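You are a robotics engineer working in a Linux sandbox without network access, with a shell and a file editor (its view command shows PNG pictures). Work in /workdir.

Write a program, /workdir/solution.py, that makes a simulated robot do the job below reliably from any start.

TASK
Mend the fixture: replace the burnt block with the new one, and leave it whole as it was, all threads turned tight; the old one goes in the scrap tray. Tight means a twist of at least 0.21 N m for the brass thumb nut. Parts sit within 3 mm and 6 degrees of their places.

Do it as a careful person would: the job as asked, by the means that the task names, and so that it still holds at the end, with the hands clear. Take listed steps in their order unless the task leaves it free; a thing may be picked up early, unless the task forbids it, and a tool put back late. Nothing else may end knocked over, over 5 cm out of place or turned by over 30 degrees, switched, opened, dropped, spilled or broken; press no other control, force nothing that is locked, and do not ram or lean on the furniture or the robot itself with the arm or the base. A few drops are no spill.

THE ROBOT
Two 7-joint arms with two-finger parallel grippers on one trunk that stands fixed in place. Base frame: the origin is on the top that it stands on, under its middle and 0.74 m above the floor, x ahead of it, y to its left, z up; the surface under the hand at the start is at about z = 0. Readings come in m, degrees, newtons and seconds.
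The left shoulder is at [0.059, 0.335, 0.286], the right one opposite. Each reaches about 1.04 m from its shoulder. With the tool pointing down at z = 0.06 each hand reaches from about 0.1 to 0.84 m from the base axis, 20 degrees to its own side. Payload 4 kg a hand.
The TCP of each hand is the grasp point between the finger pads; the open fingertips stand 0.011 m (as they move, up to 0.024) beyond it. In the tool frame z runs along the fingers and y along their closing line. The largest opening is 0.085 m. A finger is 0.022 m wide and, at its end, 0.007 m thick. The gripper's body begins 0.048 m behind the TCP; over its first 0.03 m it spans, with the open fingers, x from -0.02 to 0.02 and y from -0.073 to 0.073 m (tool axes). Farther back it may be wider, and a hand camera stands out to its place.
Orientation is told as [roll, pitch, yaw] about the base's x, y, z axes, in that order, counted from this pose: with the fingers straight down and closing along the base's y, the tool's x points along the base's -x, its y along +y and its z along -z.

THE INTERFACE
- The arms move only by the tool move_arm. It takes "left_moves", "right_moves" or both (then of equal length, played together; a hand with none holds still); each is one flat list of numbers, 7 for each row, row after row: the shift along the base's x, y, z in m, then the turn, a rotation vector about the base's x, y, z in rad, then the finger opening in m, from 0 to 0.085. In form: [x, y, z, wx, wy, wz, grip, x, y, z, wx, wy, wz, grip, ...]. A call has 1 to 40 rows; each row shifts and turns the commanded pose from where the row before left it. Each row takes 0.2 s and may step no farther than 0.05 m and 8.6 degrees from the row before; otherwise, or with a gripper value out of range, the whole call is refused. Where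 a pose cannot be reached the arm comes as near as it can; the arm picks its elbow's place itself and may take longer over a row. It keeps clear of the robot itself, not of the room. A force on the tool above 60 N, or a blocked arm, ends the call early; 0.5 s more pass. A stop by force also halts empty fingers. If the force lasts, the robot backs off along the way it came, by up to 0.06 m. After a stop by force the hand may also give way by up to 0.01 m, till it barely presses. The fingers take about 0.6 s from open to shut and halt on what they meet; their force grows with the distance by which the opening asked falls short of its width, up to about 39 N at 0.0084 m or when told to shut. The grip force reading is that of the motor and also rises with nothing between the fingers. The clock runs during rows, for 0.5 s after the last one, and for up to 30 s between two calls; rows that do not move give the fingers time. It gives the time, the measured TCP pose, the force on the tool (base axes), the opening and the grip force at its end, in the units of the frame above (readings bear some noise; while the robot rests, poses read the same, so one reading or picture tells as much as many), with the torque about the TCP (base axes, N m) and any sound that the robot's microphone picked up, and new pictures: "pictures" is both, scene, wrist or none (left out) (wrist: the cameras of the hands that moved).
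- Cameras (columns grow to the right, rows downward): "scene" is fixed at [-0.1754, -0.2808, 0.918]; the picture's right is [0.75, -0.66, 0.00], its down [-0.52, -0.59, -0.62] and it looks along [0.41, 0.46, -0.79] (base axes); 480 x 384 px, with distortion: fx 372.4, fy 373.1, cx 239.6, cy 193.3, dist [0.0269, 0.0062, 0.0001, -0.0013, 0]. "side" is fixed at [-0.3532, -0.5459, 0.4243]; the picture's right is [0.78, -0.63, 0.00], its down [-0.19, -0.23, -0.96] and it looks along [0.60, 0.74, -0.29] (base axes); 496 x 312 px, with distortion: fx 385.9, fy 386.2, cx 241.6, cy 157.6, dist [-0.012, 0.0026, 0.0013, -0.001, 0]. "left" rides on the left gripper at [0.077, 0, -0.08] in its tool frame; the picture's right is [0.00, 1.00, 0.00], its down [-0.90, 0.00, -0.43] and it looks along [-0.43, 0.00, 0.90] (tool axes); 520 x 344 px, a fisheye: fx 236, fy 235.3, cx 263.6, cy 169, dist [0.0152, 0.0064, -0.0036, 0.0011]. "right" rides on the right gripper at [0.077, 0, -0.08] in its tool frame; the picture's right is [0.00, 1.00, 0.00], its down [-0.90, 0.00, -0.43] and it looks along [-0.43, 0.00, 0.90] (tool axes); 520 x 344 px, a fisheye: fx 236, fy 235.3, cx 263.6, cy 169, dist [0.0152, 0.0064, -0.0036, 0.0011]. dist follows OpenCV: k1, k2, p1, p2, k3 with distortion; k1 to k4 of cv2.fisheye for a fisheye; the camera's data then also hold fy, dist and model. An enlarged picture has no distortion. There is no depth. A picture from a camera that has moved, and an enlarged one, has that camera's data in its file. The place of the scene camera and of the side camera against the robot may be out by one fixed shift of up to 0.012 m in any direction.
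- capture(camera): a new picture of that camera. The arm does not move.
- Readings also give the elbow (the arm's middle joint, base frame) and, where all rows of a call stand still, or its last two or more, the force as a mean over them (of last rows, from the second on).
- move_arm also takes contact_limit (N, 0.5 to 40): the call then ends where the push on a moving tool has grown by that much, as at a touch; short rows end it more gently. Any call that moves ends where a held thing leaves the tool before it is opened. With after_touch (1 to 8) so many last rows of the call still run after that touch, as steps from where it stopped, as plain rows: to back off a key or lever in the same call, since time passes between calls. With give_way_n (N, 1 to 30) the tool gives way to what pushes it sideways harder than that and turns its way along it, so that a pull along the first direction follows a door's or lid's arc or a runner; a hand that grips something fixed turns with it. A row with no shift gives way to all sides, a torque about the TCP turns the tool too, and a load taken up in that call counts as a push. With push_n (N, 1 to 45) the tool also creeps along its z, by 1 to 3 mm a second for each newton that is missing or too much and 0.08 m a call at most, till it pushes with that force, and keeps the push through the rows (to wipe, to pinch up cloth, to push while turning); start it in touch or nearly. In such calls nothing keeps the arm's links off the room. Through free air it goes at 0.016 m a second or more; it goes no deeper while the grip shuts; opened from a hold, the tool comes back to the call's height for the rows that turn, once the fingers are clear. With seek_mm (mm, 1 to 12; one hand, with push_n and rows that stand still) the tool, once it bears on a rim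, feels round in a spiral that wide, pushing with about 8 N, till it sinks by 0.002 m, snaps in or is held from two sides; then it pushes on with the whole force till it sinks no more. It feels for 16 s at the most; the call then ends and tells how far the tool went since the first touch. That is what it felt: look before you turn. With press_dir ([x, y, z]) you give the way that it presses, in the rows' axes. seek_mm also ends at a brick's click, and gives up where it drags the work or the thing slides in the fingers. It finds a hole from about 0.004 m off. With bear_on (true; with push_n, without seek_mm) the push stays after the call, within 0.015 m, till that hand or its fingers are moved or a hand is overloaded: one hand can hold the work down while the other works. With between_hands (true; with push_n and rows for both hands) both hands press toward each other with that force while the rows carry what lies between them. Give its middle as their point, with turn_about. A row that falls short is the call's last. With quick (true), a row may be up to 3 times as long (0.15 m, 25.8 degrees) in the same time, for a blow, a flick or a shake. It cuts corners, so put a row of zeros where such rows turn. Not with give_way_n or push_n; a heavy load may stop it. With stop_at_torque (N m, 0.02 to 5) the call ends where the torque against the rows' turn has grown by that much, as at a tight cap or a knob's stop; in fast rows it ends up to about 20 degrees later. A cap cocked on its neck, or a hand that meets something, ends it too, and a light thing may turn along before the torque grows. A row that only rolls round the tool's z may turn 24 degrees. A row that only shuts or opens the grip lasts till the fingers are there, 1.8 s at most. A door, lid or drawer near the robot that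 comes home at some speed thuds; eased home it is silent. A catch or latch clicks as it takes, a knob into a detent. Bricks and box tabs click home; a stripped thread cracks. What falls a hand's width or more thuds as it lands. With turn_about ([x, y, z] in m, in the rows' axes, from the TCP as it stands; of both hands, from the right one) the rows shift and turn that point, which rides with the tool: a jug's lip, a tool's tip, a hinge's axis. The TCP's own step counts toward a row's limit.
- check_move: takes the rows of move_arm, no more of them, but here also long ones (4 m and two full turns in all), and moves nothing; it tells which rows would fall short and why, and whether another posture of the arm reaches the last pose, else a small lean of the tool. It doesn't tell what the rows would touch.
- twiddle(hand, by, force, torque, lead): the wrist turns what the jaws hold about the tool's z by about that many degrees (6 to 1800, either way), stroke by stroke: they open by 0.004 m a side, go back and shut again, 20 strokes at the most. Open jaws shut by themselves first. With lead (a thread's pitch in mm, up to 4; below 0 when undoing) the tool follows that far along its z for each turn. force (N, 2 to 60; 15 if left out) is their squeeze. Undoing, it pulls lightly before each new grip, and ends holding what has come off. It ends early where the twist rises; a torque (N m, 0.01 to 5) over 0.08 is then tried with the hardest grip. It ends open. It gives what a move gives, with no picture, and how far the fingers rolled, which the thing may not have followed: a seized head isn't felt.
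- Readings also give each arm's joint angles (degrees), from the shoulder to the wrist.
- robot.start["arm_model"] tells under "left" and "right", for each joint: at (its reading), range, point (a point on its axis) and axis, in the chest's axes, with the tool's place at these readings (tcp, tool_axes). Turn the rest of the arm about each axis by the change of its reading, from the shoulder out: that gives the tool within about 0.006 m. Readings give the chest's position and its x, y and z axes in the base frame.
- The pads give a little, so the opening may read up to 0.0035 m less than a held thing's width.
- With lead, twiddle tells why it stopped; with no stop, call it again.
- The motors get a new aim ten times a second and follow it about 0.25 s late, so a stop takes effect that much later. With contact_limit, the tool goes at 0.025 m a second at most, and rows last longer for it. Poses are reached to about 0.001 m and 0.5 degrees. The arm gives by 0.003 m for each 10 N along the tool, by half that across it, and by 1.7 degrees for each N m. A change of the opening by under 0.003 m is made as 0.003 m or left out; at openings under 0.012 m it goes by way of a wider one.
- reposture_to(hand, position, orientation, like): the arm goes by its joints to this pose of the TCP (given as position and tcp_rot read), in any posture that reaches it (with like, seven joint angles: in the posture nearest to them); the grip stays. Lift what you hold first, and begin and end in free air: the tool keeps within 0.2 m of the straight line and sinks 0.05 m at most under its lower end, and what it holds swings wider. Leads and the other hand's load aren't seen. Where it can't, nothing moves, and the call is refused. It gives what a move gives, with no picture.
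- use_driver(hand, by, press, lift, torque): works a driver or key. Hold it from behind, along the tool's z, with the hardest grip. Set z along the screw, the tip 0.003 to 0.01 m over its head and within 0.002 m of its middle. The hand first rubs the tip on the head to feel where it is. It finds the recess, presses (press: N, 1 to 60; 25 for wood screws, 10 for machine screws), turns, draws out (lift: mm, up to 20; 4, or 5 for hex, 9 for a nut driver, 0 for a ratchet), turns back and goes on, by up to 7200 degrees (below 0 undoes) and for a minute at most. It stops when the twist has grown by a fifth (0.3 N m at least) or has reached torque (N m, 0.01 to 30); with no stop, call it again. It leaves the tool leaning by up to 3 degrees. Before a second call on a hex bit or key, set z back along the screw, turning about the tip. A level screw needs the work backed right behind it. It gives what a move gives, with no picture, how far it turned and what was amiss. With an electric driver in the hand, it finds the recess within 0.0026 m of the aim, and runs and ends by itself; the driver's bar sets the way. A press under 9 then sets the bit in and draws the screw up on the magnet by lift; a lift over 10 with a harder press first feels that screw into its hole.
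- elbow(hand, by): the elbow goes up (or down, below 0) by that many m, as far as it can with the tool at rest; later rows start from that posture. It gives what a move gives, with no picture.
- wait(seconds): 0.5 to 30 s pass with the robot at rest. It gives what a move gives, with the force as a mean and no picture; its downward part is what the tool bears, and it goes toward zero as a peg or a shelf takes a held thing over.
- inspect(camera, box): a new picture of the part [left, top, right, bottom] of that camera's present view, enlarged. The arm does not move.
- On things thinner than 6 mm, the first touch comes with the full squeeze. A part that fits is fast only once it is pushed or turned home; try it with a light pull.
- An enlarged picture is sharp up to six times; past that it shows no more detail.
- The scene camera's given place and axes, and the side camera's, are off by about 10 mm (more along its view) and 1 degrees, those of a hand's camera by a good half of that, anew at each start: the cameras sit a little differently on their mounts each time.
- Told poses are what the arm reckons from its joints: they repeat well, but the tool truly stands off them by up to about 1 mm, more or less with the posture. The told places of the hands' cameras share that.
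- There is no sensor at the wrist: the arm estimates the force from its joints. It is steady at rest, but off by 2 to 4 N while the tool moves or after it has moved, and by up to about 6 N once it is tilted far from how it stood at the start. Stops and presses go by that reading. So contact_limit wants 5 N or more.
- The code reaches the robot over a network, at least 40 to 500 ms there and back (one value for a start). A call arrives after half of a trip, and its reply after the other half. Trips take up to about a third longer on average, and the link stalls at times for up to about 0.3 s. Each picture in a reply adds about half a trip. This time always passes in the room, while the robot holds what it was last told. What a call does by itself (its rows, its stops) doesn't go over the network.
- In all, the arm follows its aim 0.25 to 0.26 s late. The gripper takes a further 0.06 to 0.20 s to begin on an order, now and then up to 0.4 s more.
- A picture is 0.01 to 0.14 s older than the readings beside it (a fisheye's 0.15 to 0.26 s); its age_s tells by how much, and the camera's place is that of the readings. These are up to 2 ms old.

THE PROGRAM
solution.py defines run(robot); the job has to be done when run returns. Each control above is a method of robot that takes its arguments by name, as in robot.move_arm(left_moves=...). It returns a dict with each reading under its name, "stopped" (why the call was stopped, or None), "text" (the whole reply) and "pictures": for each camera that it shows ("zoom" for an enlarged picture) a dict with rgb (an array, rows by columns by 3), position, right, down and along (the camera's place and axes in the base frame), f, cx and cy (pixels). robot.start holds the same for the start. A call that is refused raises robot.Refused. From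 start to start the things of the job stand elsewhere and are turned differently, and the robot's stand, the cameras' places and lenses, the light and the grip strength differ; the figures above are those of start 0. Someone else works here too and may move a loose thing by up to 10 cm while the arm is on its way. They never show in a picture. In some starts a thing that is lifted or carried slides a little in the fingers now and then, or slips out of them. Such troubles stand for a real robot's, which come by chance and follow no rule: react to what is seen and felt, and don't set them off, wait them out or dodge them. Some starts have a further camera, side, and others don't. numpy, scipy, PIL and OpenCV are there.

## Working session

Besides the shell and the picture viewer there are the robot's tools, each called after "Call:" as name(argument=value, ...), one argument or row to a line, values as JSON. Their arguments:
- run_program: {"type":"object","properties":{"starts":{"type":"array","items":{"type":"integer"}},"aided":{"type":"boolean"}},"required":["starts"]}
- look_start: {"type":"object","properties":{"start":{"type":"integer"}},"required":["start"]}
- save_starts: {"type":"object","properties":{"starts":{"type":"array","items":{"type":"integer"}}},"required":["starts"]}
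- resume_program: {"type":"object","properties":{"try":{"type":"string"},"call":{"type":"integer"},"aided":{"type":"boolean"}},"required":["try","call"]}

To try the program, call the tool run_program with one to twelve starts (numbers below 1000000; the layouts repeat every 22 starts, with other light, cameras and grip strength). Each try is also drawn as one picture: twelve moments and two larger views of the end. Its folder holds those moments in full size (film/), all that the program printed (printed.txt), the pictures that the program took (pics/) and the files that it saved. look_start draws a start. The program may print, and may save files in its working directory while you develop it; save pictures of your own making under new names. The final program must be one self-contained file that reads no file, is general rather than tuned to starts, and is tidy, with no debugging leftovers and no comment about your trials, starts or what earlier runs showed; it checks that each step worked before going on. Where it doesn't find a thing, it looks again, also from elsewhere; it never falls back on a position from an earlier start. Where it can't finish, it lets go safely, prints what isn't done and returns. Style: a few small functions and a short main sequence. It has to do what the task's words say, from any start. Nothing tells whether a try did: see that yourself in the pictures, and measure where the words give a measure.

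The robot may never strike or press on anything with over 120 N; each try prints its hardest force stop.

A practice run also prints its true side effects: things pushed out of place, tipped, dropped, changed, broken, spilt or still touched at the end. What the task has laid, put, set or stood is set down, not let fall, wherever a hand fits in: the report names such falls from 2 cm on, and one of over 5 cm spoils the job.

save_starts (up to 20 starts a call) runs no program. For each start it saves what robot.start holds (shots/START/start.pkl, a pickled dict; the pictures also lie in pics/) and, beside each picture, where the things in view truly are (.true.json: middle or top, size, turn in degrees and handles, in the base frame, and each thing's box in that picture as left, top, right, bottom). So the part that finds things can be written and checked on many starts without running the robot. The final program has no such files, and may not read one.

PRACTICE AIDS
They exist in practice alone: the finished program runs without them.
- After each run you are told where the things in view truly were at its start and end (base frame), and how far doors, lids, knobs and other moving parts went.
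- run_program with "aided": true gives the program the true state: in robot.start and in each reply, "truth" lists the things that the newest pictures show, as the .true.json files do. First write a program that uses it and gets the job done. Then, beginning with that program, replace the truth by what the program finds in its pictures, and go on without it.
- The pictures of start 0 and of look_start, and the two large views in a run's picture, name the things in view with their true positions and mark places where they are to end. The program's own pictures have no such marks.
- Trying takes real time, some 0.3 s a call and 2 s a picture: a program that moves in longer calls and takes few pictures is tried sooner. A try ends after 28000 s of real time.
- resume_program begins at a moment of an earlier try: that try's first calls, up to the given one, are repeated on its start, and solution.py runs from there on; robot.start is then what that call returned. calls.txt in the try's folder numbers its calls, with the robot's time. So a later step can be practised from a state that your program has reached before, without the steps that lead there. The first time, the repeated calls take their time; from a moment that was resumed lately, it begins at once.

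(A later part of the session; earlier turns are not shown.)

```bash
cd /workdir; cat dev/p0.py dev/p1.py
```

```text
"""Mends the fixture: takes it apart, swaps the burnt block for the new one and builds it up again."""
import cv2
import numpy as np
from numpy.linalg import inv, norm
from scipy import ndimage, optimize
from scipy.spatial.transform import Rotation

# A pose is [x, y, z, roll, pitch, yaw] in m and rad, a frame is its 4 x 4 matrix. In the hand's frame the
# fingers point along -z and close along y, and the camera stands out toward -x.
OPEN, SLACK, HOVER, LEAD, THREAD, TIGHT, POSTS = 0.085, 0.014, 0.09, 0.00125, 0.007, 0.3, (-0.075, 0.075)
FEET = np.array([[0.06, 0.33], [0.06, -0.33]])
RANDOM = np.random.default_rng(0)


class Trouble(Exception):
    """A step did not work."""


def wrap(angle):
    return (angle + np.pi) % (2 * np.pi) - np.pi


def frame(pose):
    rows = np.reshape(pose, (-1, 6))
    matrix = np.tile(np.eye(4), (len(rows), 1, 1))
    matrix[:, :3, :3], matrix[:, :3, 3] = Rotation.from_euler('xyz', rows[:, 3:]).as_matrix(), rows[:, :3]
    return matrix.reshape(*np.shape(pose)[:-1], 4, 4)


def shift(x=0.0, y=0.0, z=0.0, roll=0.0, pitch=0.0, yaw=0.0):
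    return frame(np.stack(np.broadcast_arrays(x, y, z, roll, pitch, yaw), -1))


def pose_of(matrix):
    return np.r_[matrix[:3, 3], Rotation.from_matrix(matrix[:3, :3]).as_euler('xyz')]


def placed(matrix, points):
    return points @ np.swapaxes(matrix[..., :3, :3], -1, -2) + matrix[..., None, :3, 3]


def apart(one, other):
    return norm(one[..., :3, 3] - other[..., :3, 3], axis=-1)


def lean(matrix):
    return np.arccos(matrix[..., 2, 2].clip(-1, 1))


def raised(pose, by):
    return pose + [0, 0, by, 0, 0, 0]


def moved(matrix, values, free):
    """The frame shifted along and turned about the base's axes; `free` tells which entries of a pose the values are."""
    change = np.zeros(6)
    change[list(free)] = values
    return shift(*matrix[:3, 3]) @ frame(change) @ shift(*-matrix[:3, 3]) @ matrix


def best(found):
    return max(found, key=lambda one: one[0])


def grid(*values):
    return np.stack(np.meshgrid(*values, indexing='ij'), -1).reshape(-1, len(values))


def circle(radius, z, count):
    angles = np.arange(count) * 2 * np.pi / count
    return np.c_[radius * np.cos(angles), radius * np.sin(angles), np.full(count, z)]


def finger_reach(gap):
    """How far the fingertips stand beyond the TCP at this opening."""
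    return np.sqrt(0.0572 ** 2 - (gap / 2 - 0.0052) ** 2) - 0.0324


def hand_points(width, slack=SLACK):
    """Points on the fingers as they close by that slack to that width, the body, the camera and the wrist."""
    half, tip = min(width + slack, OPEN) / 2, -finger_reach(width)
    fingers = [grid([-0.011, 0, 0.011], [-half - out, half + out], [z]) for out, z in ((0, tip), (0.007, tip), (0.016, 0), (0.028, 0.02))]
    body = grid(np.linspace(-0.024, 0.024, 5), np.linspace(-0.075, 0.075, 13), [0.044])
    camera = grid(np.linspace(-0.103, -0.05, 5), np.linspace(-0.024, 0.024, 5), [0.066])
    return np.vstack([*fingers, body, camera, *(circle(min(0.03 + 0.15 * z, 0.06), z, 16) for z in np.arange(0.075, 0.37, 0.04))])


def slanted_up(hand):
    """A change of pose that rises by 1 m and keeps between the fingers what is there."""
    return np.r_[[0, 0, 1] - hand[2, 1] * hand[:3, 1], 0, 0, 0] / (1 - hand[2, 1] ** 2)


class Arm:
    """One arm: its readings, a rough model of its reach, its moves and its camera."""

    def __init__(self, robot, side):
        self.robot, self.side, self.sense = robot, side, 1 if side == 'right' else -1
        model = robot.start['arm_model'][side]
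        points = np.array(model['point'] + [model['tcp']]) + robot.start['chest position']
        self.shoulder = np.r_[points[0, :2], points[1, 2]]
        self.links = norm(points[[3, 5, 7]] - points[[1, 3, 5]], axis=1)
        self.read(robot.start, new_aim=True)
        self.gap, self.mount, self.calibrated, self.bench_colour = OPEN, np.eye(4), False, np.ones(3)
        self.wide = View(robot.start['pictures'][side], self)
        self.lens, self.home = inv(self.frame) @ self.wide.told, self.facing(0, 0.19, 0.45)

    def read(self, reply, new_aim=False):
        """Takes in a reply; False if the call was stopped."""
        get = lambda name: np.array(reply[f'{self.side}_{name}'])
        self.reply, self.joints, self.opening = reply, np.radians(get('joint angles')), float(get('opening'))
        self.frame = frame(np.r_[get('position'), np.radians(get('tcp_rot'))])
        self.pose = self.pose_for(self.frame, self.sense * self.joints[6])
        if new_aim or reply['stopped']:
            self.aim = self.pose
        return not reply['stopped']

    def bearing(self, hand):
        wrist = hand[..., :3, 3] + self.links[2] * hand[..., :3, 2] - self.shoulder
        return np.arctan2(wrist[..., 1], wrist[..., 0])

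    def pose_for(self, hand, wrist=None):
        """The pose of this frame, its yaw counted as the last joint has to turn for it."""
        pose = pose_of(hand)
        middle = self.bearing(hand) - np.pi + (self.sense * self.posture(hand)[0][6] if wrist is None else wrist)
        return np.r_[pose[:5], middle + wrap(pose[5] - middle)]

    def posture(self, hands):
        """Joint angles with the elbow up for frames of the hand, and how far they stay from their ends."""
        upper, fore, hand = self.links
        wrist = hands[..., :3, 3] + hand * hands[..., :3, 2] - self.shoulder
        span, bearing = norm(wrist, axis=-1), self.bearing(hands)
        elbow = np.arccos(np.clip((span ** 2 - 0.025 ** 2 - upper ** 2 - fore ** 2) / (2 * upper * fore), -1, 1))
        lean = np.arccos(wrist[..., 2] / span) - np.arctan2(fore * np.sin(elbow), upper + fore * np.cos(elbow))
        rest = np.swapaxes(shift(pitch=lean + elbow, yaw=bearing)[..., :3, :3], -1, -2) @ hands[..., :3, :3] * [1, -1, -1]
        twist, bend = np.arctan2(rest[..., 1, 2], rest[..., 0, 2]), np.arccos(np.clip(rest[..., 2, 2], -1, 1))
        roll = np.arctan2(rest[..., 2, 1], -rest[..., 2, 0])
        joints = np.stack([self.sense * bearing, lean, 0 * lean, elbow, -self.sense * twist, bend, -self.sense * roll], -1)
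        margins = [2 * (2.53 - elbow), elbow - 0.25, 2.04 - bend, bend - 0.08, 1.6 - abs(twist), 3.05 - abs(roll)]
        return joints, np.min(margins, axis=0)

    def rows(self, path, step, turn):
        poses = [self.aim]
        for goal in path:
            count = max(norm((goal - poses[-1])[:3]) / step, np.abs(goal - poses[-1])[3:].sum() / turn)
            poses += list(np.linspace(poses[-1], goal, int(count) + 2)[1:])
        poses = np.array(poses)
        turns = Rotation.from_euler('xyz', poses[:, 3:])
        return np.c_[np.diff(poses[:, :3].round(4), axis=0), (turns[1:] * turns[:-1].inv()).as_rotvec(),
                     np.full(len(poses) - 1, self.gap)].ravel().tolist()

    def move(self, *path, gap=None, step=0.04, turn=0.145, **options):
        """Moves through the poses; False if it was stopped or fell short."""
        self.gap = self.gap if gap is None else gap
        rows, self.aim = self.rows(path, step, turn), path[-1]
        for i in range(0, len(rows), 280):
            if not self.read(self.robot.move_arm(**{self.side + '_moves': rows[i:i + 280]}, **options)):
                return False
        if norm((self.pose - self.aim)[:3]) > 0.01:
            self.aim = self.pose
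        return self.aim is path[-1]

    def settle(self, pose):
        """Moves there and corrects what the arm stands off."""
        for _ in range(3):
            if not self.move(pose, pose):
                return False
            if np.abs((self.pose - pose) * [1, 1, 0.5, 0.05, 0.05, 0.07]).max() < 0.0004:
                break
            self.aim = pose + 0.6 * (self.pose - pose)
        return True

    def grip(self, gap):
        self.gap = gap
        self.read(self.robot.move_arm(**{self.side + '_moves': [0.0] * 6 + [gap]}))

    def release(self):
        """Opens the fingers a little and draws them up."""
        self.grip(max(self.gap, min(self.opening + SLACK, OPEN)))
        clear = self.aim + 0.03 * slanted_up(self.frame)
        self.move(clear, *[raised(clear, HOVER - 0.03)] * 2)

    def holds(self, part):
        return abs(self.opening + 0.001 - part.span(inv(part.local))) < 0.004

    def reposture(self, pose):
        self.read(self.robot.reposture_to(hand=self.side, position=pose[:3].tolist(), orientation=np.degrees(wrap(pose[3:])).tolist(),
                                          like=np.degrees(self.posture(frame(pose))[0]).tolist()), new_aim=True)

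    def facing(self, bearing, radius, z, pitch=0.0):
        """A pose beside the arm's own foot, the camera outward."""
        return self.pose_for(shift(*self.shoulder[:2], z, yaw=bearing) @ shift(radius, pitch=pitch, yaw=np.pi))

    def draw_in(self):
        """Brings the hand back from the furniture and up over the arm's own foot."""
        home = self.home
        near = np.r_[min(self.pose[0], home[0]), self.pose[1], max(self.pose[2], 0.38), self.pose[3:]]
        near[5] = 0.75 * near[5] + 0.25 * (self.bearing(frame(near)) - np.pi)
        self.move(near, np.r_[home[0], (near[1:] + home[1:]) / 2], home, gap=0.02)
        self.reposture(home)

    def park(self):
        self.reposture(self.facing(0, 0.25, 0.67, 0.55))

    def door(self, toward):
        """The pose by which the arm passes between its home and the work."""
        bearing = self.bearing(toward)
        return self.facing(np.sign(bearing) * np.clip(abs(bearing), 0.8, 1.2), 0.22, 0.28)

    def look(self, points=None):
        """A new picture, enlarged around these points if there are any."""
        if points is None:
            return View(self.robot.capture(camera=self.side)['pictures'][self.side], self)
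        pixels, size = self.wide.project(points, self.frame @ self.lens @ self.mount), self.wide.rgb.shape[1::-1]
        half = np.minimum(np.ptp(pixels, axis=0).max() / 2 + 22, min(size) / 2)
        middle = ((pixels.min(0) + pixels.max(0)) / 2).clip(half, size - half)
        reply = self.robot.inspect(camera=self.side, box=np.r_[middle - half, middle + half].astype(int).tolist())
        return View(reply['pictures']['zoom'], self)
```

```bash
cd /workdir; cat dev/p2.py
```

```text
class Part:
    """A box or a cylinder. Its frame rests `foot` above the bench, or as one of `tipped` (height, roll, pitch) tells.
    The fingers close along the y of that frame, or of one of `grips` in it, and reach `depth` beyond its origin.
    The part goes `entry` deep onto the fixture, into its `seat`."""

    def __init__(self, name, colour, size, foot, tipped=(), grips=(), seat=None, depth=0.0, entry=0.0, boss=0.0):
        self.name, self.colour, self.round, self.seat, self.entry = name, colour, size[0] == size[1], seat, entry
        self.on, self.local, self.lost, self.width, half = None, shift(x=9), 0, size[1], np.array(size) / 2
        rim = circle(half[0], 0, 32) if self.round else grid([-half[0], half[0]], [-half[1], half[1]], [0])
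        self.corners = np.vstack([rim + [0, 0, half[2]], rim - [0, 0, half[2]], circle(boss, -foot, 32 * (boss > 0))])
        self.solid = grid(*(np.linspace(-h, h, int(h / 0.006) + 2) for h in half[:2]), [-foot, half[2]])
        self.lies = [shift(z=z, roll=np.radians(roll), pitch=np.radians(pitch)) for z, roll, pitch in [(foot, 0, 0), *tipped]]
        # The turns that leave it looking the same, the frames of the hand that take it, and what each of those costs.
        self.turns = shift(yaw=np.arange(0, 6.28, np.pi / 8 if self.round else np.pi))
        if name == 'spacer':
            self.turns = np.vstack([self.turns, self.turns @ shift(pitch=np.pi)])
        grip, shallow, aside, pitch, yaw = grid(range(len(grips) + 1), np.arange(0, min(depth + 0.004, 0.011), 0.002), [0, 1, -1],
                                                np.arange(24) * np.pi / 12, [0, np.pi]).T
        holds = np.array([np.eye(4), *grips])[grip.astype(int)] @ shift(pitch=pitch) @ shift(yaw=yaw)
        holds = holds @ shift(aside * max(0.006, half[0] / 2.5), z=finger_reach(self.span(holds)) - depth + shallow)
        clear = (placed(inv(holds), self.corners)[..., 2].max(1) < 0.055) & (abs(aside * np.sin(pitch)) * half[0] < 0.025)
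        self.holds, self.hold_costs = holds[clear], (40 * shallow + 0.35 * abs(aside) + (grip > 0))[clear]
        self.plain_holds = holds[clear & (shallow == 0) & (aside == 0)]

    def span(self, holds):
        """The part's width between the fingers."""
        return np.ptp(placed(inv(holds), self.corners)[..., 1], axis=-1).round(4)

    @property
    def frame(self):
        return self.local if self.on is None else self.on.frame @ self.local

    def note(self, at, on=None):
        """Notes where the part is, and on what it rides."""
        self.on, self.local, self.lost = on, at if on is None else inv(on.frame) @ at, 0

    def points(self):
        return placed(self.frame, self.corners)

    def stands(self):
        """Whether it stands upright on the bench, as far as is known."""
        return self.on is None and not self.lost and lean(self.frame @ self.turns).min() < 0.1

    def fit(self, views, at, free=(0, 1, 5), reach=0.008):
        """The share of the outline that is seen with the nearby frame that suits the pictures best, and that frame."""
        def residue(values):
            return np.concatenate([edge[3] * view.misfit(edge, moved(at, values, free)) for view, edge in edges] + [0.003 * values])

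        for far in (reach, reach / 2, 0.002, 0.001):
            edges = [(view, view.edges(self, at, far)) for view in views]
            values = optimize.least_squares(residue, np.zeros(len(free)), loss='cauchy', f_scale=far / 4, x_scale=0.01, gtol=1e-14, max_nfev=12).x
            at = moved(at, values, free)
        return np.mean([edge[3] * (abs(view.misfit(edge, at)) < 0.0007) for view, edge in edges]), at

    def refit(self, views, at, free=(0, 1, 5), tries=12):
        """The same, tried again from scattered frames as long as much of the outline stays unseen."""
        found = first = self.fit(views, at, free)
        for _ in range(tries):
            if found[0] < 0.75:
                jump = RANDOM.normal(0, [0.012, 0.012, 0.008, 0.3, 0.3, 0.15])[list(free)]
                found = best([found, self.fit(views, moved(found[1], jump, free), free)])
        return found if found[0] > first[0] + 0.08 else first


class View:
    """A picture of a hand camera, its colours counted against the bench's."""

    def __init__(self, picture, arm):
        self.picture, self.told = picture, np.eye(4)
        self.told[:3] = np.array([picture[key] for key in ('right', 'down', 'along', 'position')]).T
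        self.camera = self.told @ arm.mount
        self.rgb = cv2.GaussianBlur(picture['rgb'].astype(np.float32), (0, 0), 0.8)
        tint = np.log((self.rgb + 6) / (arm.bench_colour + 6)).astype(np.float32)
        light, red, yellow = tint.mean(2), tint[..., 0] - tint[..., 1], (tint[..., 0] + tint[..., 1]) / 2 - tint[..., 2]
        chroma = np.hypot(red, yellow)
        plain = light[(chroma < 0.1) & (abs(light) < 0.45)]
        light -= np.median(plain) if plain.size > 0.1 * light.size else 0
        grey, warm = 2 - chroma / 0.18, tint[..., 0] - tint[..., 2]
        patch = np.ones((int(0.06 * picture['f'] / max(self.camera[2, 3], 0.1)) | 1,) * 2)
        dark = np.minimum(-light, cv2.morphologyEx(light, cv2.MORPH_BLACKHAT, patch))  # A wide shadow is not dark.
        self.classes = dict(
            orange=np.minimum(red - 0.25 * yellow, yellow) / 0.3,
            yellow=(np.minimum(yellow, yellow - 1.3 * red) - 0.05) / 0.35,
            blue=(-yellow - 0.1) / 0.35,
            black=np.minimum((dark - 0.25) / 0.4, grey + 0.7),
            brown=np.minimum(np.minimum(warm / 0.12, (0.65 - warm) / 0.15), (-light - 0.05) / 0.2),
            silver=np.minimum((light - 0.04) / 0.2, grey),
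            bench=np.minimum(np.minimum(0.5 - light, light + 0.75) / 0.15, 2.2 - chroma / 0.1))

    def project(self, points, camera=None):
        local, picture = placed(inv(self.camera if camera is None else camera), points), self.picture
        scale = 1 / np.maximum(local[:, 2], 1e-3)
        if picture.get('model') == 'fisheye':
            off = np.hypot(local[:, 0], local[:, 1]) + 1e-9
            angle = np.arctan2(off, local[:, 2]).clip(0, 1.5)
            scale = angle * np.polyval([*picture['dist'][::-1], 1], angle ** 2) / off
        return local[:, :2] * scale[:, None] * [picture['f'], picture.get('fy', picture['f'])] + [picture['cx'], picture['cy']]

    def sample(self, image, pixels):
        return cv2.remap(image, pixels.astype(np.float32), None, cv2.INTER_LINEAR, borderValue=(np.nan,) * 3)

    def edges(self, part, at, reach):
        """Points of the part's outline, their outward normals, the edges found along these and how clear those are."""
        pixels = self.project(placed(at, part.corners))
        hull = cv2.convexHull(pixels.astype(np.float32), returnPoints=False).ravel()
        hull = np.r_[hull, hull[0]]
        sides = np.diff(pixels[hull], axis=0)
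        ends = np.r_[0, np.cumsum(norm(sides, axis=1) * (np.diff(hull // 64) == 0))]  # A boss is an outline of its own.
        along = (np.arange(120) + 0.5) / 120 * ends[-1]
        points = np.c_[tuple(np.interp(along, ends, part.corners[hull, i]) for i in range(3))]
        normals = (sides[:, ::-1] * [1, -1] / norm(sides, axis=1, keepdims=True))[np.searchsorted(ends, along) - 1]
        per_metre = self.picture['f'] / placed(inv(self.camera) @ at, points)[:, 2].clip(0.05)
        steps = np.arange(-int(reach * per_metre.mean()) - 5, int(reach * per_metre.mean()) + 6)
        lines = self.project(placed(at, points))[:, None] + normals[:, None] * steps[:, None]
        profile = self.sample(self.classes[part.colour], lines)
        drop = ndimage.correlate1d(profile.clip(0, 1), [1, 1, 1, 0, 0, 0, -1, -1, -1], axis=1) / 3
        outside = ndimage.correlate1d(profile.clip(0, 1), [0, 0, 0, 0, 0, 0, 1, 1, 1], axis=1) / 3
        strength = norm(np.gradient(self.sample(self.rgb, lines), axis=1), axis=2)
        score = np.nan_to_num(drop.clip(0, 0.6) * (1.1 - outside) * np.sqrt(strength) * -np.gradient(profile.clip(-0.3), axis=1))
        row, best = np.arange(len(points)), (score * (1 - 0.3 * (steps / steps[-1]) ** 2))[:, 4:-4].argmax(1) + 4
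        before, peak, after = (score[row, best + i] for i in (-1, 0, 1))
        between = np.clip((before - after) / np.minimum(2 * (before - 2 * peak + after), -1e-6), -1, 1)
        clear = np.nan_to_num(np.minimum(drop[row, best] / 0.5, strength[row, best] / 5)).clip(0, 1)
        return points, normals / per_metre[:, None], lines[row, best] + normals * between[:, None], clear

    def misfit(self, edges, at, camera=None):
        points, normals, found, clear = edges
        return ((self.project(placed(at, points), camera) - found) * normals).sum(1)
```

```bash
cd /workdir; cat dev/p3.py
```

```text
class Bench:
    """A map of the bench top: where it is bare, and how high things stand on it."""
    CELL, CORNER, SHAPE = 0.0025, np.array([-0.25, -0.9]), (300, 760)

    def __init__(self):
        self.places = (self.CORNER + grid(*map(np.arange, self.SHAPE)) * self.CELL).reshape(*self.SHAPE, 2)
        self.bare, self.parts, self.kept, (x, y) = np.zeros(self.SHAPE, bool), [], [], self.places.transpose(2, 0, 1)
        # Nothing passes over the arms' feet or the mast, and the hand is wary of coming near them.
        self.tall = np.any([self.distance(foot - [back, 0]) < 0.052 for foot in FEET for back in (0, 0.03)], 0) | ((x < 0.026) & (abs(y) < 0.026))
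        self.fixed = np.select([self.tall | (x < 0.065) & (abs(y) < 0.025), self.distance([0, 0]) < 0.055], [0.12, 0.07])

    def distance(self, place):
        return norm(self.places - place, axis=-1)

    def cells(self, points):
        index = ((points[..., :2] - self.CORNER) / self.CELL).round().astype(int).clip(0, np.array(self.SHAPE) - 1)
        return index[..., 0], index[..., 1]

    def from_above(self, view, image, z):
        pixels = view.project(np.c_[self.places.reshape(-1, 2), np.broadcast_to(z, self.SHAPE).ravel()])
        return np.nan_to_num(view.sample(image, pixels.reshape(*self.SHAPE, 2)))

    def widened(self, image, margin):
        return cv2.dilate(np.float32(image), cv2.getStructuringElement(cv2.MORPH_ELLIPSE, (2 * round(margin / self.CELL) + 1,) * 2))

    def cover(self, points, margin=0.0):
        """The cells under these points' convex hull."""
        cover = np.zeros(self.SHAPE, np.uint8)
        cv2.fillConvexPoly(cover, cv2.convexHull(np.int32(np.c_[self.cells(points)[::-1]])), 1)
        return self.widened(cover, margin) > 0

    def note_bare(self, view):
        """Adds the wide, smooth stretches of the bench's colour in this picture."""
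        light = np.log(cv2.GaussianBlur(view.rgb.mean(2), (0, 0), 0.8) + 6)
        smooth = self.from_above(view, np.float32((view.classes['bench'] > 0.5) & (np.hypot(*np.gradient(light)) < 0.035)), 0) > 0.5
        rays = self.places - view.camera[:2, 3]
        for foot in FEET - view.camera[:2, 3]:
            smooth &= norm(rays * (rays @ foot / (rays ** 2).sum(-1)).clip(0, 1)[..., None] - foot, axis=-1) > 0.05
        labels, count = ndimage.label(ndimage.binary_opening(smooth, iterations=2))
        each = np.arange(count + 1)
        bright = ndimage.mean(self.from_above(view, view.classes['silver'].clip(0, 1), 0), labels, each)
        self.bare |= ((np.bincount(labels.ravel()) * self.CELL ** 2 > 0.015) & (bright < 0.6) & (each > 0))[labels]

    def note_strangers(self, eyes):
        """Takes all else that isn't bare, or hidden by a part, for a thing that stands the higher the wider it is."""
        known = np.zeros(self.SHAPE, bool)
        for points in (part.points() for part in self.parts):
            eye = min(eyes, key=lambda eye: norm(eye - points[0]))
            known |= self.cover(np.vstack([points, eye + (points - eye) * eye[2] / (eye[2] - points[:, 2:])]), 0.03)
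        height = 0.02 + 3 * ndimage.distance_transform_edt(~self.bare) * self.CELL
        behind_stand = abs(self.places[..., 0] + 0.06) < 0.06
        self.fixed = np.maximum(self.fixed, np.select([self.bare | known, behind_stand], [0, height.clip(0, 0.05)], height))

    def tops(self, parts):
        """How high these parts stand, cell by cell."""
        tops = np.zeros(self.SHAPE)
        for part in parts:
            cover = self.cover(part.points()) * part.points()[:, 2].max()
            if 'tray' in part.name:
                cover[ndimage.binary_erosion(cover, iterations=2)] = 0.004
            tops = np.maximum(tops, cover)
        return tops

    def update(self, without=None, margin=0.01):
        """Maps how high all but this part and the held ones stand, with a margin and with a wider one."""
        lying = [part for part in self.parts if part is not without and not isinstance(part.on, Arm)]
        tops = np.maximum(self.fixed, self.tops(lying))
        self.heights = np.maximum(self.widened(tops, margin), self.widened(self.tall, 0.005))
        self.wary = np.maximum(self.widened(tops, 0.01), self.widened(self.tall, 0.035))

    def room(self, points, headroom=0.0):
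        """How far these points, as a group, stand above what lies under them; -1 among the furniture on the wall."""
        furniture = (points[..., 0] > 0.38) & (points[..., 2] + headroom > 0.28)
        return np.where(furniture, -1, points[..., 2] - self.heights[self.cells(points)]).min(-1)

    def near(self, points):
        """The share of these points that come near something."""
        return (points[..., 2] < self.wary[self.cells(points)]).mean(-1)

    def spots(self, part, lie):
        """Frames on bare bench where the part lies that way, well away from all else and from where it is, the nearest first."""
        taken = [other.points() for other in self.parts if other is not part] + [points for width, points in self.kept if width != part.width]
        taken = np.any([self.cover(points, 0.015) for points in taken], 0)
        room = ndimage.distance_transform_edt(self.bare & ~taken & (self.fixed == 0) & (self.places[..., 0] > -0.07)) * self.CELL
        places = self.places[::7, ::7][((room > part.width / 2 + 0.012) & (self.places[..., 0] < 0.32))[::7, ::7]]
        spots = shift(*places.T[..., None], yaw=np.arange(0, 6.28, np.pi / (8 if part.round else 12))).reshape(-1, 4, 4) @ lie
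        spots = spots[(room[self.cells(placed(spots, part.solid))].min(-1) > 0.012) & (apart(spots, part.frame) > 0.015)]
        return spots[np.argsort(apart(spots, part.frame))]

    def search(self, views, part, lie, where=True):
        """The score and frame with which the part and its riders stand out best in these cells."""
        mean = lambda image, kernel: cv2.filter2D(np.float32(image), -1, np.float32(kernel / kernel.sum()))
        shown = lambda colour, z: np.mean([self.from_above(view, view.classes[colour].clip(0, 1), z) for view in views], 0)
        group = [(part, np.eye(4))] + [(rider, rider.local) for rider in self.parts if rider.on is part and rider.colour in ('blue', 'yellow')]
        others = [other for other in self.parts if part not in (other, other.on) and not other.lost]
        allowed = where & (self.fixed < 0.07) & (self.places[..., 0] < 0.39)
        for other in others:
            allowed &= ~(self.cover(other.points(), 0.005) & (other.colour in (part.colour, 'brown')))
        floor, found = self.tops(others) * (part.seat is not None), []
        colours = [shown(one.colour, floor + lie[2, 3] + at[2, 3]) * allowed for one, at in group]
        bare = np.maximum(shown('bench', 0), floor > 0)
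        for turned in shift(yaw=np.arange(0, 0.1 if part.round and abs(lie[2, 2]) > 0.9 else np.pi, 0.1)) @ lie:
            shapes = [self.cover(placed(turned @ at, one.corners) + [*self.places[64, 64], 0])[:129, :129] for one, at in group]
            bands = [self.widened(shape, 0.03) - self.widened(shape, 0.012) for shape in shapes]
            score = np.mean([mean(colour, shape) - mean(colour, band) for colour, shape, band in zip(colours, shapes, bands)], 0)
            score *= np.sqrt(mean(bare, bands[0]).clip(0.1))
            found.append((score.max(), shift(*self.places.reshape(-1, 2)[score.argmax()], floor.flat[score.argmax()]) @ turned))
        return best(found)
```

```bash
cd /workdir; cat dev/p4.py
```

```text
class Job:
    """The things of the job and the steps that handle them."""

    def __init__(self, robot):
        self.robot, self.bench, self.arm, self.main, self.shunned, self.decoys = robot, Bench(), None, None, [], []
        self.arms = [Arm(robot, side) for side in ('left', 'right')]
        self.tray = Part('scrap tray', 'orange', (0.16, 0.12, 0.03), 0.015)
        self.base = Part('fixture base', 'orange', (0.216, 0.116, 0), 0.052)
        self.new, self.burnt = (Part(name, colour, (0.072, 0.04, 0.024), 0.012, [(0.02, 90, 0), (0.036, 0, 90), (0.018, 0, 180)], [shift(yaw=np.pi / 2)],
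                                     shift(z=0.012), 0.003, 0.008) for name, colour in (('new block', 'yellow'), ('burnt block', 'brown')))
        self.plate = Part('nest plate', 'blue', (0.18, 0.052, 0.008), 0.004, [], [], shift(z=0.029), 0.0025, 0.064)
        self.bar = Part('press bar', 'silver', (0.1795, 0.0355, 0), 0.026, [(0.02, 49, 0), (0.02, -49, 0)], [], shift(z=0.073), 0.019, 0.026)
        self.spacers = [Part('spacer', 'black', (0.02, 0.02, 0.03), 0.015, [(0.01, 0, 90)], [shift(roll=np.pi / 2)],
                             shift(x, z=0.048), 0.009, 0.056) for x in POSTS]
        self.nuts = [Part('thumb nut', 'yellow', (0.028, 0.028, 0.0106), 0.0107, [(0.013, 0, -90), (0.013, 0, 90), (0.0053, 0, 180)],
                          [shift(z=-0.0027, roll=np.pi / 2)], shift(x, z=0.0907), 0.008, 0.009, boss=0.0072) for x in POSTS]
        posts = [Part('post', None, (0.008, 0.008, 0), 0, seat=shift(x, z=0.089)) for x in POSTS]
        guides = [Part('guide', 'black', (0.02, 0.052, 0), 0, seat=shift(x, z=0.012)) for x in (-0.032, 0.032)]
        self.riders = [self.burnt, self.plate, self.bar, *self.spacers, *self.nuts, *posts, *guides]
        for part in self.riders:
            part.on, part.local = self.base, shift(z=-THREAD * (part in self.nuts)) @ part.seat

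    # Finding things

    def survey(self):
        """Maps the bench from above, finds the things and chooses the arm for the fixture."""
        views, bench = [], self.bench
        for arm in self.arms:
            arm.draw_in()
            view = arm.look()
            ahead = grid(np.linspace(0, 0.3, 30), np.linspace(-0.25, 0.25, 50) - 0.15 * arm.sense, [0])
            arm.bench_colour = np.nanmedian(view.sample(view.rgb, view.project(ahead)[None])[0], axis=0)
            views.append(View(view.picture, arm))
            bench.note_bare(views[-1])
        for arm in self.arms:
            arm.park()
        for part, riders in ((self.tray, []), (self.base, self.riders), (self.new, [])):
            bench.parts += [part, *riders]
            score, at = best(bench.search([view], part, part.lies[0]) for view in views)
            part.note(shift(*at[:2, 3], yaw=pose_of(at)[5]) @ part.lies[0])
        bench.note_strangers([view.camera[:3, 3] for view in views])
        ease = lambda arm, *parts: min(0.2, *(arm.posture(part.frame @ part.turns @ part.holds[0])[1].max() for part in parts))
        self.main = max(self.arms, key=lambda arm: 10 * ease(arm, self.burnt, *self.spacers) + (ease(arm, self.new) > 0) / 2
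                        + min(len(self.spots(self.plate, self.plate.lies[0], [arm])) / 80, 1))

    def calibrate(self, thing, arm):
        """Looks at a thing from several sides to learn how the camera sits on the hand."""
        self.regain(thing)
        views, values, end = [], np.zeros(9), 0.7 * thing.corners[:, 0].max()
        for x, z, wrist in ((0, 0.19, 0), (0, 0.19, 2.1), (-end, 0.16, 1), (end, 0.16, -1), (0, 0.19, -2.1)):
            self.travel(arm, self.upright(arm, shift(z=z) @ thing.frame @ shift(x), wrist, 0.01), OPEN)
            views.append(arm.look(thing.points()))
            thing.note(thing.fit(views[-1:], thing.frame, reach=0.02)[1], thing.on)
        start, details = thing.frame, [thing] + [part for part in (self.bar, *self.nuts) if part.on is thing]
        edges = [(view, np.eye(4), view.edges(thing, thing.refit([view], start, (0, 1, 2, 5))[1], 0.001)) for view in views]
        for reach in (0.003, 0.0015, 0):
            def residue(values):
                at, mount = moved(start, values[6:], (0, 1, 5)), frame(values[:6])
                return np.concatenate([edge[3] * view.misfit(edge, at @ seat, view.told @ mount) for view, seat, edge in edges] + [0.01 * values])

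            values = optimize.least_squares(residue, values, loss='cauchy', f_scale=0.0003, x_scale=0.01, gtol=1e-14).x
            arm.mount = frame(values[:6])
            thing.note(moved(start, values[6:], (0, 1, 5)), thing.on)
            views = [View(view.picture, arm) for view in views]
            edges = [(view, inv(thing.frame) @ part.frame, view.edges(part, part.frame, reach)) for view in views for part in details]
        arm.calibrated = np.median([thing.fit([view], thing.frame)[0] for view in views]) > 0.5 and (abs(values[:6]) < 0.02 + 0.03 * (np.arange(6) > 2)).all()
        if not arm.calibrated:
            arm.mount, thing.lost = np.eye(4), 1
            raise Trouble(f'the {thing.name} is not where it was')
        return True

    def locate(self, part, enough=0.55, tries=12):
        """Looks whether a thing is still in its place, and notes that place more exactly."""
        part = self.base if part.on is self.base else part
        seen, at = part.refit([self.arm.look(part.points())], part.frame, tries=tries)
        if seen < enough:
            part.lost = 1
            raise Trouble(f'the {part.name} is not where it was')
        if seen > 0.5:
            part.note(at, part.on)

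    def support(self, part, at):
        """The base if the part is seated in that frame, the tray if it lies in there, else None."""
        if part in (self.tray, self.base):
            return None
        x, y, z = (inv(self.base.frame @ part.seat) @ at)[:3, 3]
        if np.hypot(x, y) < 0.003 and -0.003 - THREAD * (part in self.nuts) < z < 0.003 and lean(at @ part.turns).min() < 0.1:
            return self.base
        return self.tray if (abs(placed(inv(self.tray.frame) @ at, part.corners)) < [0.082, 0.062, 0.07]).all() else None

    def look_round(self, at, points=None):
        """Pictures of that place from three sides."""
        views, arm = [], self.arm or self.main
        for wrist in np.array([-2, 0, 2]) * np.sign(-arm.joints[6] or 1) + RANDOM.uniform(-0.4, 0.4):
            self.travel(arm, self.upright(arm, shift(*at[:2, 3], 0.2), wrist, 0.03 if points is not None else 0.08), OPEN)
            views.append(arm.look(points))
        return views

    def find(self, part):
        """Looks for a lost thing, first widely, then closely, and notes how it lies. Each new try looks from elsewhere."""
        bench, tries = self.bench, part.lost - 1
        part.lost += 1
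        views = self.look_round(shift(*RANDOM.uniform(-0.05, 0.05, 2) * min(tries, 3)) @ part.frame)
        where = np.all([bench.distance(part.frame[:2, 3]) < 0.2 + 0.1 * tries, *(bench.distance(decoy) > 0.025 for decoy in self.decoys)], 0)
        lies, seats = part.lies[:1], []
        if part.seat is not None and self.arm.calibrated:
            lies, seats = part.lies, [self.base.frame @ part.seat]
        at = best(bench.search(views, part, lie, where) for lie in lies)[1]
        at = best([(0.5, at), *(part.fit(views, seat, (0, 1, 2, 5)) for seat in seats)])[1]
        views, where = self.look_round(at, placed(at, part.corners * 1.3)), bench.distance(at[:2, 3]) < 0.03 + norm(part.corners[0])
        found = [part.refit(views, bench.search(views, part, lie, where)[1], tries=6) for lie in lies]
        found += [part.fit(views, seat, (0, 1, 2, 5)) for seat in seats]
        seen, level = best([(found[0][0] + 0.05, found[0][1]), *found])
        leaning = best(part.refit(views, start, range(6), 30 // len(found)) for _, start in found) if seats and seen < 0.75 else (0, None)
        seen, frame_found = best([(seen, level), (leaning[0] - 0.12, leaning[1])])
        sure = seen > max(0.6 - 0.08 * tries, 0.3)
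        self.decoys = [] if sure else [*self.decoys[-1:], at[:2, 3]]
        if not sure:
            raise Trouble(f'the {part.name} is not to be seen')
        part.note(frame_found, self.support(part, frame_found))

    def regain(self, *things):
        for thing in things:
            if thing and thing.lost:
                self.find(thing)

    # Planning and moving

    def cost(self, arm, hands, widths, tilt=1.1, spare=0.0):
        """How awkward these frames of the hand are for grips that wide; infinite where it would touch something or fall short."""
        ease = np.minimum(arm.posture(hands)[1], arm.posture(shift(z=HOVER) @ hands)[1])
        failed = sum((apart(hands, other) < 0.03) & (abs(hands - other).max((-1, -2)) < 0.2) for other in self.shunned)
        cost = np.where((ease > spare) & (lean(hands) < tilt), 0.5 * (0.35 - ease).clip(0) + 0.3 * failed, np.inf)
        for width in np.unique(widths):
            these = (cost < np.inf) & (widths == width)
            points = placed(hands[these], hand_points(width))
            cost[these] += np.where(self.bench.room(points, 0.15) > 0, 2 * self.bench.near(points) ** 0.5, np.inf)
        return cost

    def upright(self, arm, at, wrist, leeway=0.0):
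        """A pose there, or with some leeway nearby, with the fingers down and the last joint near that angle."""
        self.bench.update(margin=0.005)
        around = np.vstack([[0, 0, 0], *(circle(times * leeway, 0, 8) for times in (1, 2, 4, 8))])
        hands = shift(*(at[:3, 3] + around).T[..., None], yaw=np.arange(0, 6.28, 0.1)).reshape(-1, 4, 4)
        cost = self.cost(arm, hands, 0.036).clip(0, 99) + abs(arm.posture(hands)[0][:, 6] - wrist)
        return arm.pose_for(hands[np.argmin(cost + 15 * apart(hands @ shift(-leeway / 2), at))])

    def served(self, spots, part, arms):
        """Some of the spots where all these arms take the part easily: from above or, if it is tipped, aslant so as to right it."""
        self.bench.update(part)
        tipped = lean(spots[:1]).sum()
        holds = part.plain_holds[(lean(part.plain_holds) < max(tipped - 0.7, 0.1)) & (lean(spots[:1] @ part.plain_holds[:, None]) < 0.8).all(1)]
        holds = holds[(part.span(holds) == part.width) | (tipped > 0.1)]
        for arm in arms:
            hands = shift(z=0.01 * tipped) @ spots[:, None] @ holds
            spots = spots[(self.cost(arm, hands, part.span(holds), 1, 0.1) < 0.6).any(1)]
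        return spots[np.isin(np.arange(len(spots)) + 1, np.geomspace(1, len(spots) + 1, 4000).astype(int))]

    def spots(self, part, lie, arms):
        return self.served(self.bench.spots(part, lie), part, arms)

    def keep_room(self):
        """Keeps spots free for the long parts, and one where a block can go from one hand to the other."""
        for part, arms in ((self.plate, [self.main]), (self.bar, [self.main]), (self.new, self.arms)):
            self.bench.kept += [(part.width, placed(spot, part.corners)) for spot in self.spots(part, part.lies[0], arms)[:1]]

    def plan(self, part, goals, on=None):
        """The arm, hold and goal that move the part with the least tilt and travel; None if there are none."""
        self.bench.update(part, 0.0025)
        held, fixture, found = part.on in self.arms, self.base in (on, part.on), [(-np.inf, None)]
        turns, holds = (part.turns[:1], inv(part.local)[None]) if held else (part.turns, part.holds)
        widths, tilt, slant = part.span(holds), 0.6 if fixture else 1.1, np.arccos((goals[:, 2, :3] @ holds[:, :3, 2].T).clip(-1, 1))
        for arm in [part.on] if held else [self.main] if fixture else self.arms:
            starts = part.frame @ turns[:, None] @ holds
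            wrist = arm.posture(starts)[0][..., 6]
            first = 0 * wrist if held else self.cost(arm, starts, widths, tilt) + lean(starts) + part.hold_costs + 0.01 * abs(wrist - arm.joints[6])
            rough = first.min(0) + slant + apart(goals, part.frame)[:, None] + 0.6 * (arm is not self.arm)
            rough[(slant > tilt) | (fixture & (widths != part.width))] = np.inf
            order = np.argsort(rough, axis=None)[:np.isfinite(rough).sum()]
            for batch in range(0, len(order), 12000):
                goal, hold = np.unravel_index(order[batch:batch + 12000], rough.shape)
                ends, turn = goals[goal] @ holds[hold], first.argmin(0)[hold]
                total = rough[goal, hold] + self.cost(arm, shift(z=0.002 * (on is None)) @ ends, widths[hold], tilt) + 0.02 * abs(arm.posture(ends)[0][:, 6] - wrist[turn, hold])
                i = total.argmin()
                if total[i] < np.inf:
                    found.append((-total[i], (arm, turns[turn[i]] @ holds[hold[i]], goals[goal[i]] @ inv(turns[turn[i]]))))
                    break
        return best(found)[1]

    def travel(self, arm, goal, gap=None):
        """Takes the hand to the goal, or as far above it as is clear, by the lowest and shortest of some arcs."""
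        if arm is not self.arm:
            self.retire()
            arm.reposture(arm.home)
            arm.reposture(arm.door(frame(goal)))
            self.arm = arm
        arm.gap, share, bench = min(gap or arm.gap, OPEN), np.linspace(0, 1, 70)[:, None], self.bench
        bench.update()
        load = [placed(part.local, part.solid) for part in bench.parts if part.on is arm]
        points = np.vstack([hand_points(arm.gap, 0) * [0.94, 0.94, 1], *load])
        bows = grid([0, 0.04, -0.05, 0.09, 0.15, 0.22], [0, 0.07, -0.07], [0, 0.06, 0.12, 0.2], [0], [0], [0])
        line, upright = arm.aim + share * (goal - arm.aim), arm.aim + (2 * share - 0.5).clip(0, 1) * (goal - arm.aim)
        upright[:, :5] = np.c_[line[:, :3], upright[:, 3:5] * (abs(4 * share - 2) - 1).clip(0)]  # It turns only while it is straight.
        paths = np.vstack([way + np.sin(np.pi * share) ** 0.7 * bows[:, None] for way in (line, upright)])
        for _ in range(2):
            lift, ease = (0.018 - bench.room(placed(frame(paths), points))).clip(0), arm.posture(frame(paths))[1]
            blocked = (lift > 0.3) | (ease < -0.25)
            z = paths[..., 2] + lift * ~blocked
            paths[..., 2] = np.minimum(np.maximum.accumulate(z, 1), np.maximum.accumulate(z[:, ::-1], 1)[:, ::-1])
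        barred = (blocked & ~np.logical_and.accumulate(blocked, 1)).any(1) | blocked[:, -1]  # A way may begin in a bad place.
        lengths = norm(np.diff(paths[..., :3], axis=1), axis=2).sum(1)
        near = 5 * bench.near(placed(frame(paths), points)) + len(load) * 0.3 * bench.widened(bench.fixed > 0, 0.05)[bench.cells(paths)]
        way = np.argmin(lengths + 2 * z.max(1) + (0.3 - ease.min(1)).clip(0) + (near + 30 * (blocked | (ease < 0))).mean(1) + 99 * barred)
        if barred[way]:
            raise Trouble('there is no clear way')
        count = int(max(lengths[way] / 0.028, abs(np.diff(paths[way, :, 3:], axis=0)).sum() / 0.135)) + 1
        path = paths[way, np.linspace(0, len(share) - 1, count + 1).round().astype(int)]
        path[:, 2] = ndimage.maximum_filter1d(path[:, 2], 3)
        if not arm.move(path[0], *path, path[-1]):
            raise Trouble('the arm was stopped on its way')

    def retire(self):
        if self.arm:
            self.travel(self.arm, self.arm.door(self.arm.frame))
            self.arm.reposture(self.arm.home)
            self.arm.park()
        self.arm = None

    # Handling things

    def lower(self, arm, pose):
        if not (arm.move(pose, contact_limit=12) and arm.settle(pose)):
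            raise Trouble('the fingers met something')

    def pick(self, arm, part, hold):
        """Takes the part in that hold and lifts it clear of its place."""
        hand, width = part.frame @ hold, part.span(hold)
        above = part.points()[:, 2].max() + 0.012 - placed(hand, hand_points(width))[:, 2].min()
        self.travel(arm, raised(arm.pose_for(hand) + above * slanted_up(hand), max(HOVER - above, 0)), width + SLACK)
        self.locate(part)
        if apart(part.frame @ hold, hand) > 0.008:
            raise Trouble(f'the {part.name} has been moved')
        arm.settle(arm.pose_for(part.frame @ hold) + above * slanted_up(hand))
        if part.on is not self.base:
            self.locate(part, 0.3)
        pose = arm.pose_for(part.frame @ hold)
        self.lower(arm, pose)
        arm.grip(width - 0.009)
        self.bench.update(part)
        lift = 0.012 - min(self.bench.room(placed(part.frame, part.solid)), 0)
        before, part.on, part.local = (part.on, part.local), arm, inv(hold)
        if not arm.holds(part):
            raise Trouble(f'the fingers missed the {part.name}')
        if not arm.move(raised(pose, lift), contact_limit=18):
            if arm.holds(part):
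                arm.move(pose, contact_limit=12)
                part.on, part.local, part.lost = *before, 1
            raise Trouble(f'the {part.name} did not come away')

    def sink(self, arm, part, down, entry):
        """Lowers the held part till it rests, feeling for the way in where it catches; True if it got down."""
        for _ in range(3):
            if not arm.holds(part) or arm.move(down, down, contact_limit=10, step=0.003):
                break
            if not entry or not arm.holds(part) or arm.pose[2] < down[2] + 0.003:
                break
            arm.read(self.robot.move_arm(**{arm.side + '_moves': [0.0] * 6 + [arm.gap]}, push_n=8, seek_mm=4, press_dir=[0, 0, -1]), new_aim=True)
            down[:2] = arm.pose[:2]
        return arm.holds(part) and arm.pose[2] < down[2] + 0.014

    def put(self, arm, part, goal, on):
        """Sets the held part down in the goal frame: on the base, in the tray or on the bench, and looks if it rests so."""
        entry, seat = part.entry * (on is self.base), inv(on.frame) @ goal if on else goal
        self.travel(arm, raised(arm.pose_for(goal @ inv(part.local)), entry + (0.06 if on is self.tray else 0.02)))
        if on and part not in (self.plate, self.bar):  # These two hide the base.
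            self.locate(on, 0.35)
        seen, at = part.fit([arm.look(part.points())], part.frame, [2])
        if seen > 0.55 and at[2, 3] < part.frame[2, 3] - 0.002:
            part.note(at, arm)
        goal = on.frame @ seat if on else goal
        down = arm.pose_for(goal @ inv(part.local))
        arm.settle(raised(down, entry + 0.012))
        if not self.sink(arm, part, down, entry):
            self.base.lost = int(entry > 0)
            raise Trouble(f'the {part.name} did not go down')
        high = arm.pose[2] > down[2] + 0.0035
        part.note(goal, on)
        arm.release()
        seen, at = part.refit([arm.look(part.points())], goal)
        if seen < 0.45 or (self.support(part, at) is not on if on else high):
            part.lost = 1
            raise Trouble(f'the {part.name} does not rest where it was put')
        part.note(goal if entry else at, on)
        if entry:
            self.locate(on, 0.35)

    def bring(self, part, goals=None, on=None):
        """Brings the part into one of the goal frames on a thing, or else to a free spot. Where that takes a new
        grip or a turn over first, it only lays the part down for that and returns False."""
        held = part.on in self.arms
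        if not held:
            self.regain(self.base, on, part)
        if on and part.on is on:
            return True
        plan, takers = on and not held and self.plan(part, on.frame @ goals, on), self.arms if on is self.tray else [self.main]
        detours = (self.plan(part, self.spots(part, lie, arms)) for lie in part.lies for arms in (takers, []))
        arm, hold, goal = plan or next(filter(None, detours), [None] * 3)
        if not arm:
            part.lost = int(not held)
            raise Trouble(f'there is no way to move the {part.name}')
        if not arm.calibrated:
            return not self.calibrate(part, arm)
        if not held:
            self.shunned.append(part.frame @ hold)
            self.pick(arm, part, hold)
        self.shunned[-1:] = [goal @ hold]
        self.put(arm, part, goal, on if plan else None)
        self.shunned.pop()
        return bool(plan) if on else part.stands()

    def stage(self, part):
        """Leaves the new block where the main arm takes it easily, or brings it to such a place."""
        return (part.stands() and len(self.served(part.frame[None], part, [self.main]))) or self.bring(part)

    def recover(self, part):
        """Gets the hand clear after a step that went wrong."""
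        arm = self.arm
        if part.on is arm and not arm.holds(part):
            part.on, part.local, part.lost = None, shift(*arm.pose[:2]) @ part.lies[0], 1
        if part.on is not arm:
            arm.grip(max(arm.gap, min(arm.opening + SLACK, OPEN)))
        up = np.r_[arm.aim[:2], max(arm.aim[2], min(arm.aim[2] + 0.07, 0.2)), arm.aim[3:]]
        away = up[:2] - FEET[norm(FEET - up[:2], axis=1).argmin()]
        arm.move(up, up) or arm.move(up + np.r_[0.2 * away, 0, 0, 0, 0])

    def insist(self, step, part, *where):
        """Repeats a step, getting clear after each mishap, till it is done."""
        self.shunned, reason = [], f'the {part.name} could not be moved'
        for _ in range(12):
            try:
                if step(part, *where):
                    return
            except (Trouble, self.robot.Refused) as trouble:
                reason = trouble
                self.recover(part)
        raise Trouble(reason)

    # Threads

    def sweep(self, nut):
        """The hand's poses at both ends of the longest clear stroke round a nut, the undoing way."""
        middle = self.upright(self.main, nut.frame @ nut.holds[0], 0)
        poses = middle + np.linspace(-2.4, 2.4, 49)[:, None] * [0, 0, 0, 0, 0, 1]
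        poses[:, 5] -= self.main.sense * self.main.posture(frame(middle))[0][6]
        runs = ndimage.label(self.cost(self.main, frame(poses), nut.width) < np.inf)[0]
        return poses[runs == np.bincount(runs, runs > 0).argmax()][[0, -1]]

    def strokes(self, nut, sense, most):
        """Turns a nut off (sense 1) or on (-1) by strokes of the wrist; tells the turns after each, still gripping."""
        arm = self.main
        self.travel(arm, raised(self.sweep(nut).mean(0), HOVER), nut.width + SLACK)
        self.locate(nut)
        first, last = self.sweep(nut)[::sense]
        stroke, left = (last - first)[5] / 2 / np.pi, (nut.seat - nut.local)[2, 3]
        rise = lambda turns: np.clip(turns * LEAD, left - THREAD, left)
        arm.settle(raised((first + last) / 2, 0.025))
        self.lower(arm, (first + last) / 2)
        for done in np.arange(0, sense * most, stroke):
            arm.move(raised(first, rise(done)), gap=nut.width + 0.012)
            arm.grip(nut.width - 0.006)
            if not arm.holds(nut):
                nut.lost = 1
                raise Trouble('the fingers missed a thumb nut')
            arm.move(raised(last, rise(done + stroke)))
            yield abs(done + stroke)
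            arm.grip(nut.width + 0.012)
        arm.move(raised((first + last) / 2, rise(done + stroke)))

    def undo(self, nut):
        """Unscrews a nut till it comes away in the hand."""
        self.regain(self.base, nut)
        if nut.on is not self.base:
            return True
        arm, top = self.main, (self.base.frame @ nut.seat @ nut.holds[0])[2, 3]
        for turns in self.strokes(nut, 1, 10):
            if turns > 6.5 and (arm.move(raised(arm.aim, 0.02), contact_limit=10) or arm.pose[2] > top + 0.008):
                nut.on, nut.local = arm, inv(nut.holds[0])
                return True
        raise Trouble('a thumb nut does not come off')

    def twist(self, nut, torque):
        """Turns the nut on by a third of a turn; True if the twist rose to that torque."""
        arm, start = self.main, self.main.aim
        reply = self.robot.twiddle(hand=arm.side, by=120, lead=LEAD * 1000, torque=torque)
        arm.read(reply, new_aim=True)
        lowest = (self.base.frame @ nut.seat @ nut.holds[0])[2, 3] - THREAD
        arm.move(np.r_[start[:2], max(arm.pose[2], lowest), start[3:]], gap=nut.width + 0.012)
        return 'rose to the torque' in (reply['stopped'] or '')

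    def tighten(self, nut):
        """Screws a nut on till the twist is well over the tight one, and looks whether it is down on the bar."""
        if not self.bring(nut, nut.seat @ nut.turns, self.base):
            return False
        for _ in self.strokes(nut, -1, 4.2):
            pass
        tight = any(self.twist(nut, TIGHT) for _ in range(14))
        for torque in [TIGHT, TIGHT, 2 * TIGHT] * tight:
            self.twist(nut, torque)
        arm, nut.local = self.main, shift(z=-THREAD) @ nut.seat
        arm.release()
        seen, at = nut.fit([arm.look(nut.points())], nut.frame, (0, 1))
        if not tight or seen < 0.45 or apart(at, nut.frame) > 0.0025:
            nut.lost = 1
            raise Trouble('a thumb nut is not tight')
        return True

    def let_go(self):
        """Sets down whatever a hand still holds and takes the hands away."""
        arm = self.arm
        if any(part.on is arm for part in self.bench.parts if arm):
            arm.move(np.r_[arm.aim[:2], 0.01, arm.aim[3:]], contact_limit=8)
            arm.release()


def tray_places(part):
    """Frames for the part on the tray's floor, well inside its walls."""
    inside = grid([0, -0.015, 0.015, -0.03, 0.03], [0, -0.015, 0.015], np.arange(0, 6.2, np.pi / 6))
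    goals = shift(inside[:, 0], inside[:, 1], -0.011, yaw=inside[:, 2]) @ part.lies[0]
    return goals[(np.abs(placed(goals, part.corners)[..., :2]) < [0.06, 0.04]).all((1, 2))]


def run(robot):
    job = Job(robot)
    stack = [job.plate, *job.spacers, job.bar]
    try:
        job.survey()
        job.insist(job.calibrate, job.base, job.main)
        job.keep_room()
        job.insist(job.stage, job.new)
        for nut in job.nuts:
            job.insist(job.undo, nut)
            job.insist(job.bring, nut)
        for part in stack[::-1]:
            job.insist(job.bring, part)
        job.insist(job.bring, job.burnt, tray_places(job.burnt), job.tray)
        for part in [job.new, *stack, *job.nuts]:
            job.insist(job.bring, part, part.seat @ part.turns, job.base)
        for nut in job.nuts:
            job.insist(job.tighten, nut)
        job.retire()
    except (Trouble, robot.Refused) as trouble:
        job.let_go()
        print('The fixture is not mended:', trouble)
```

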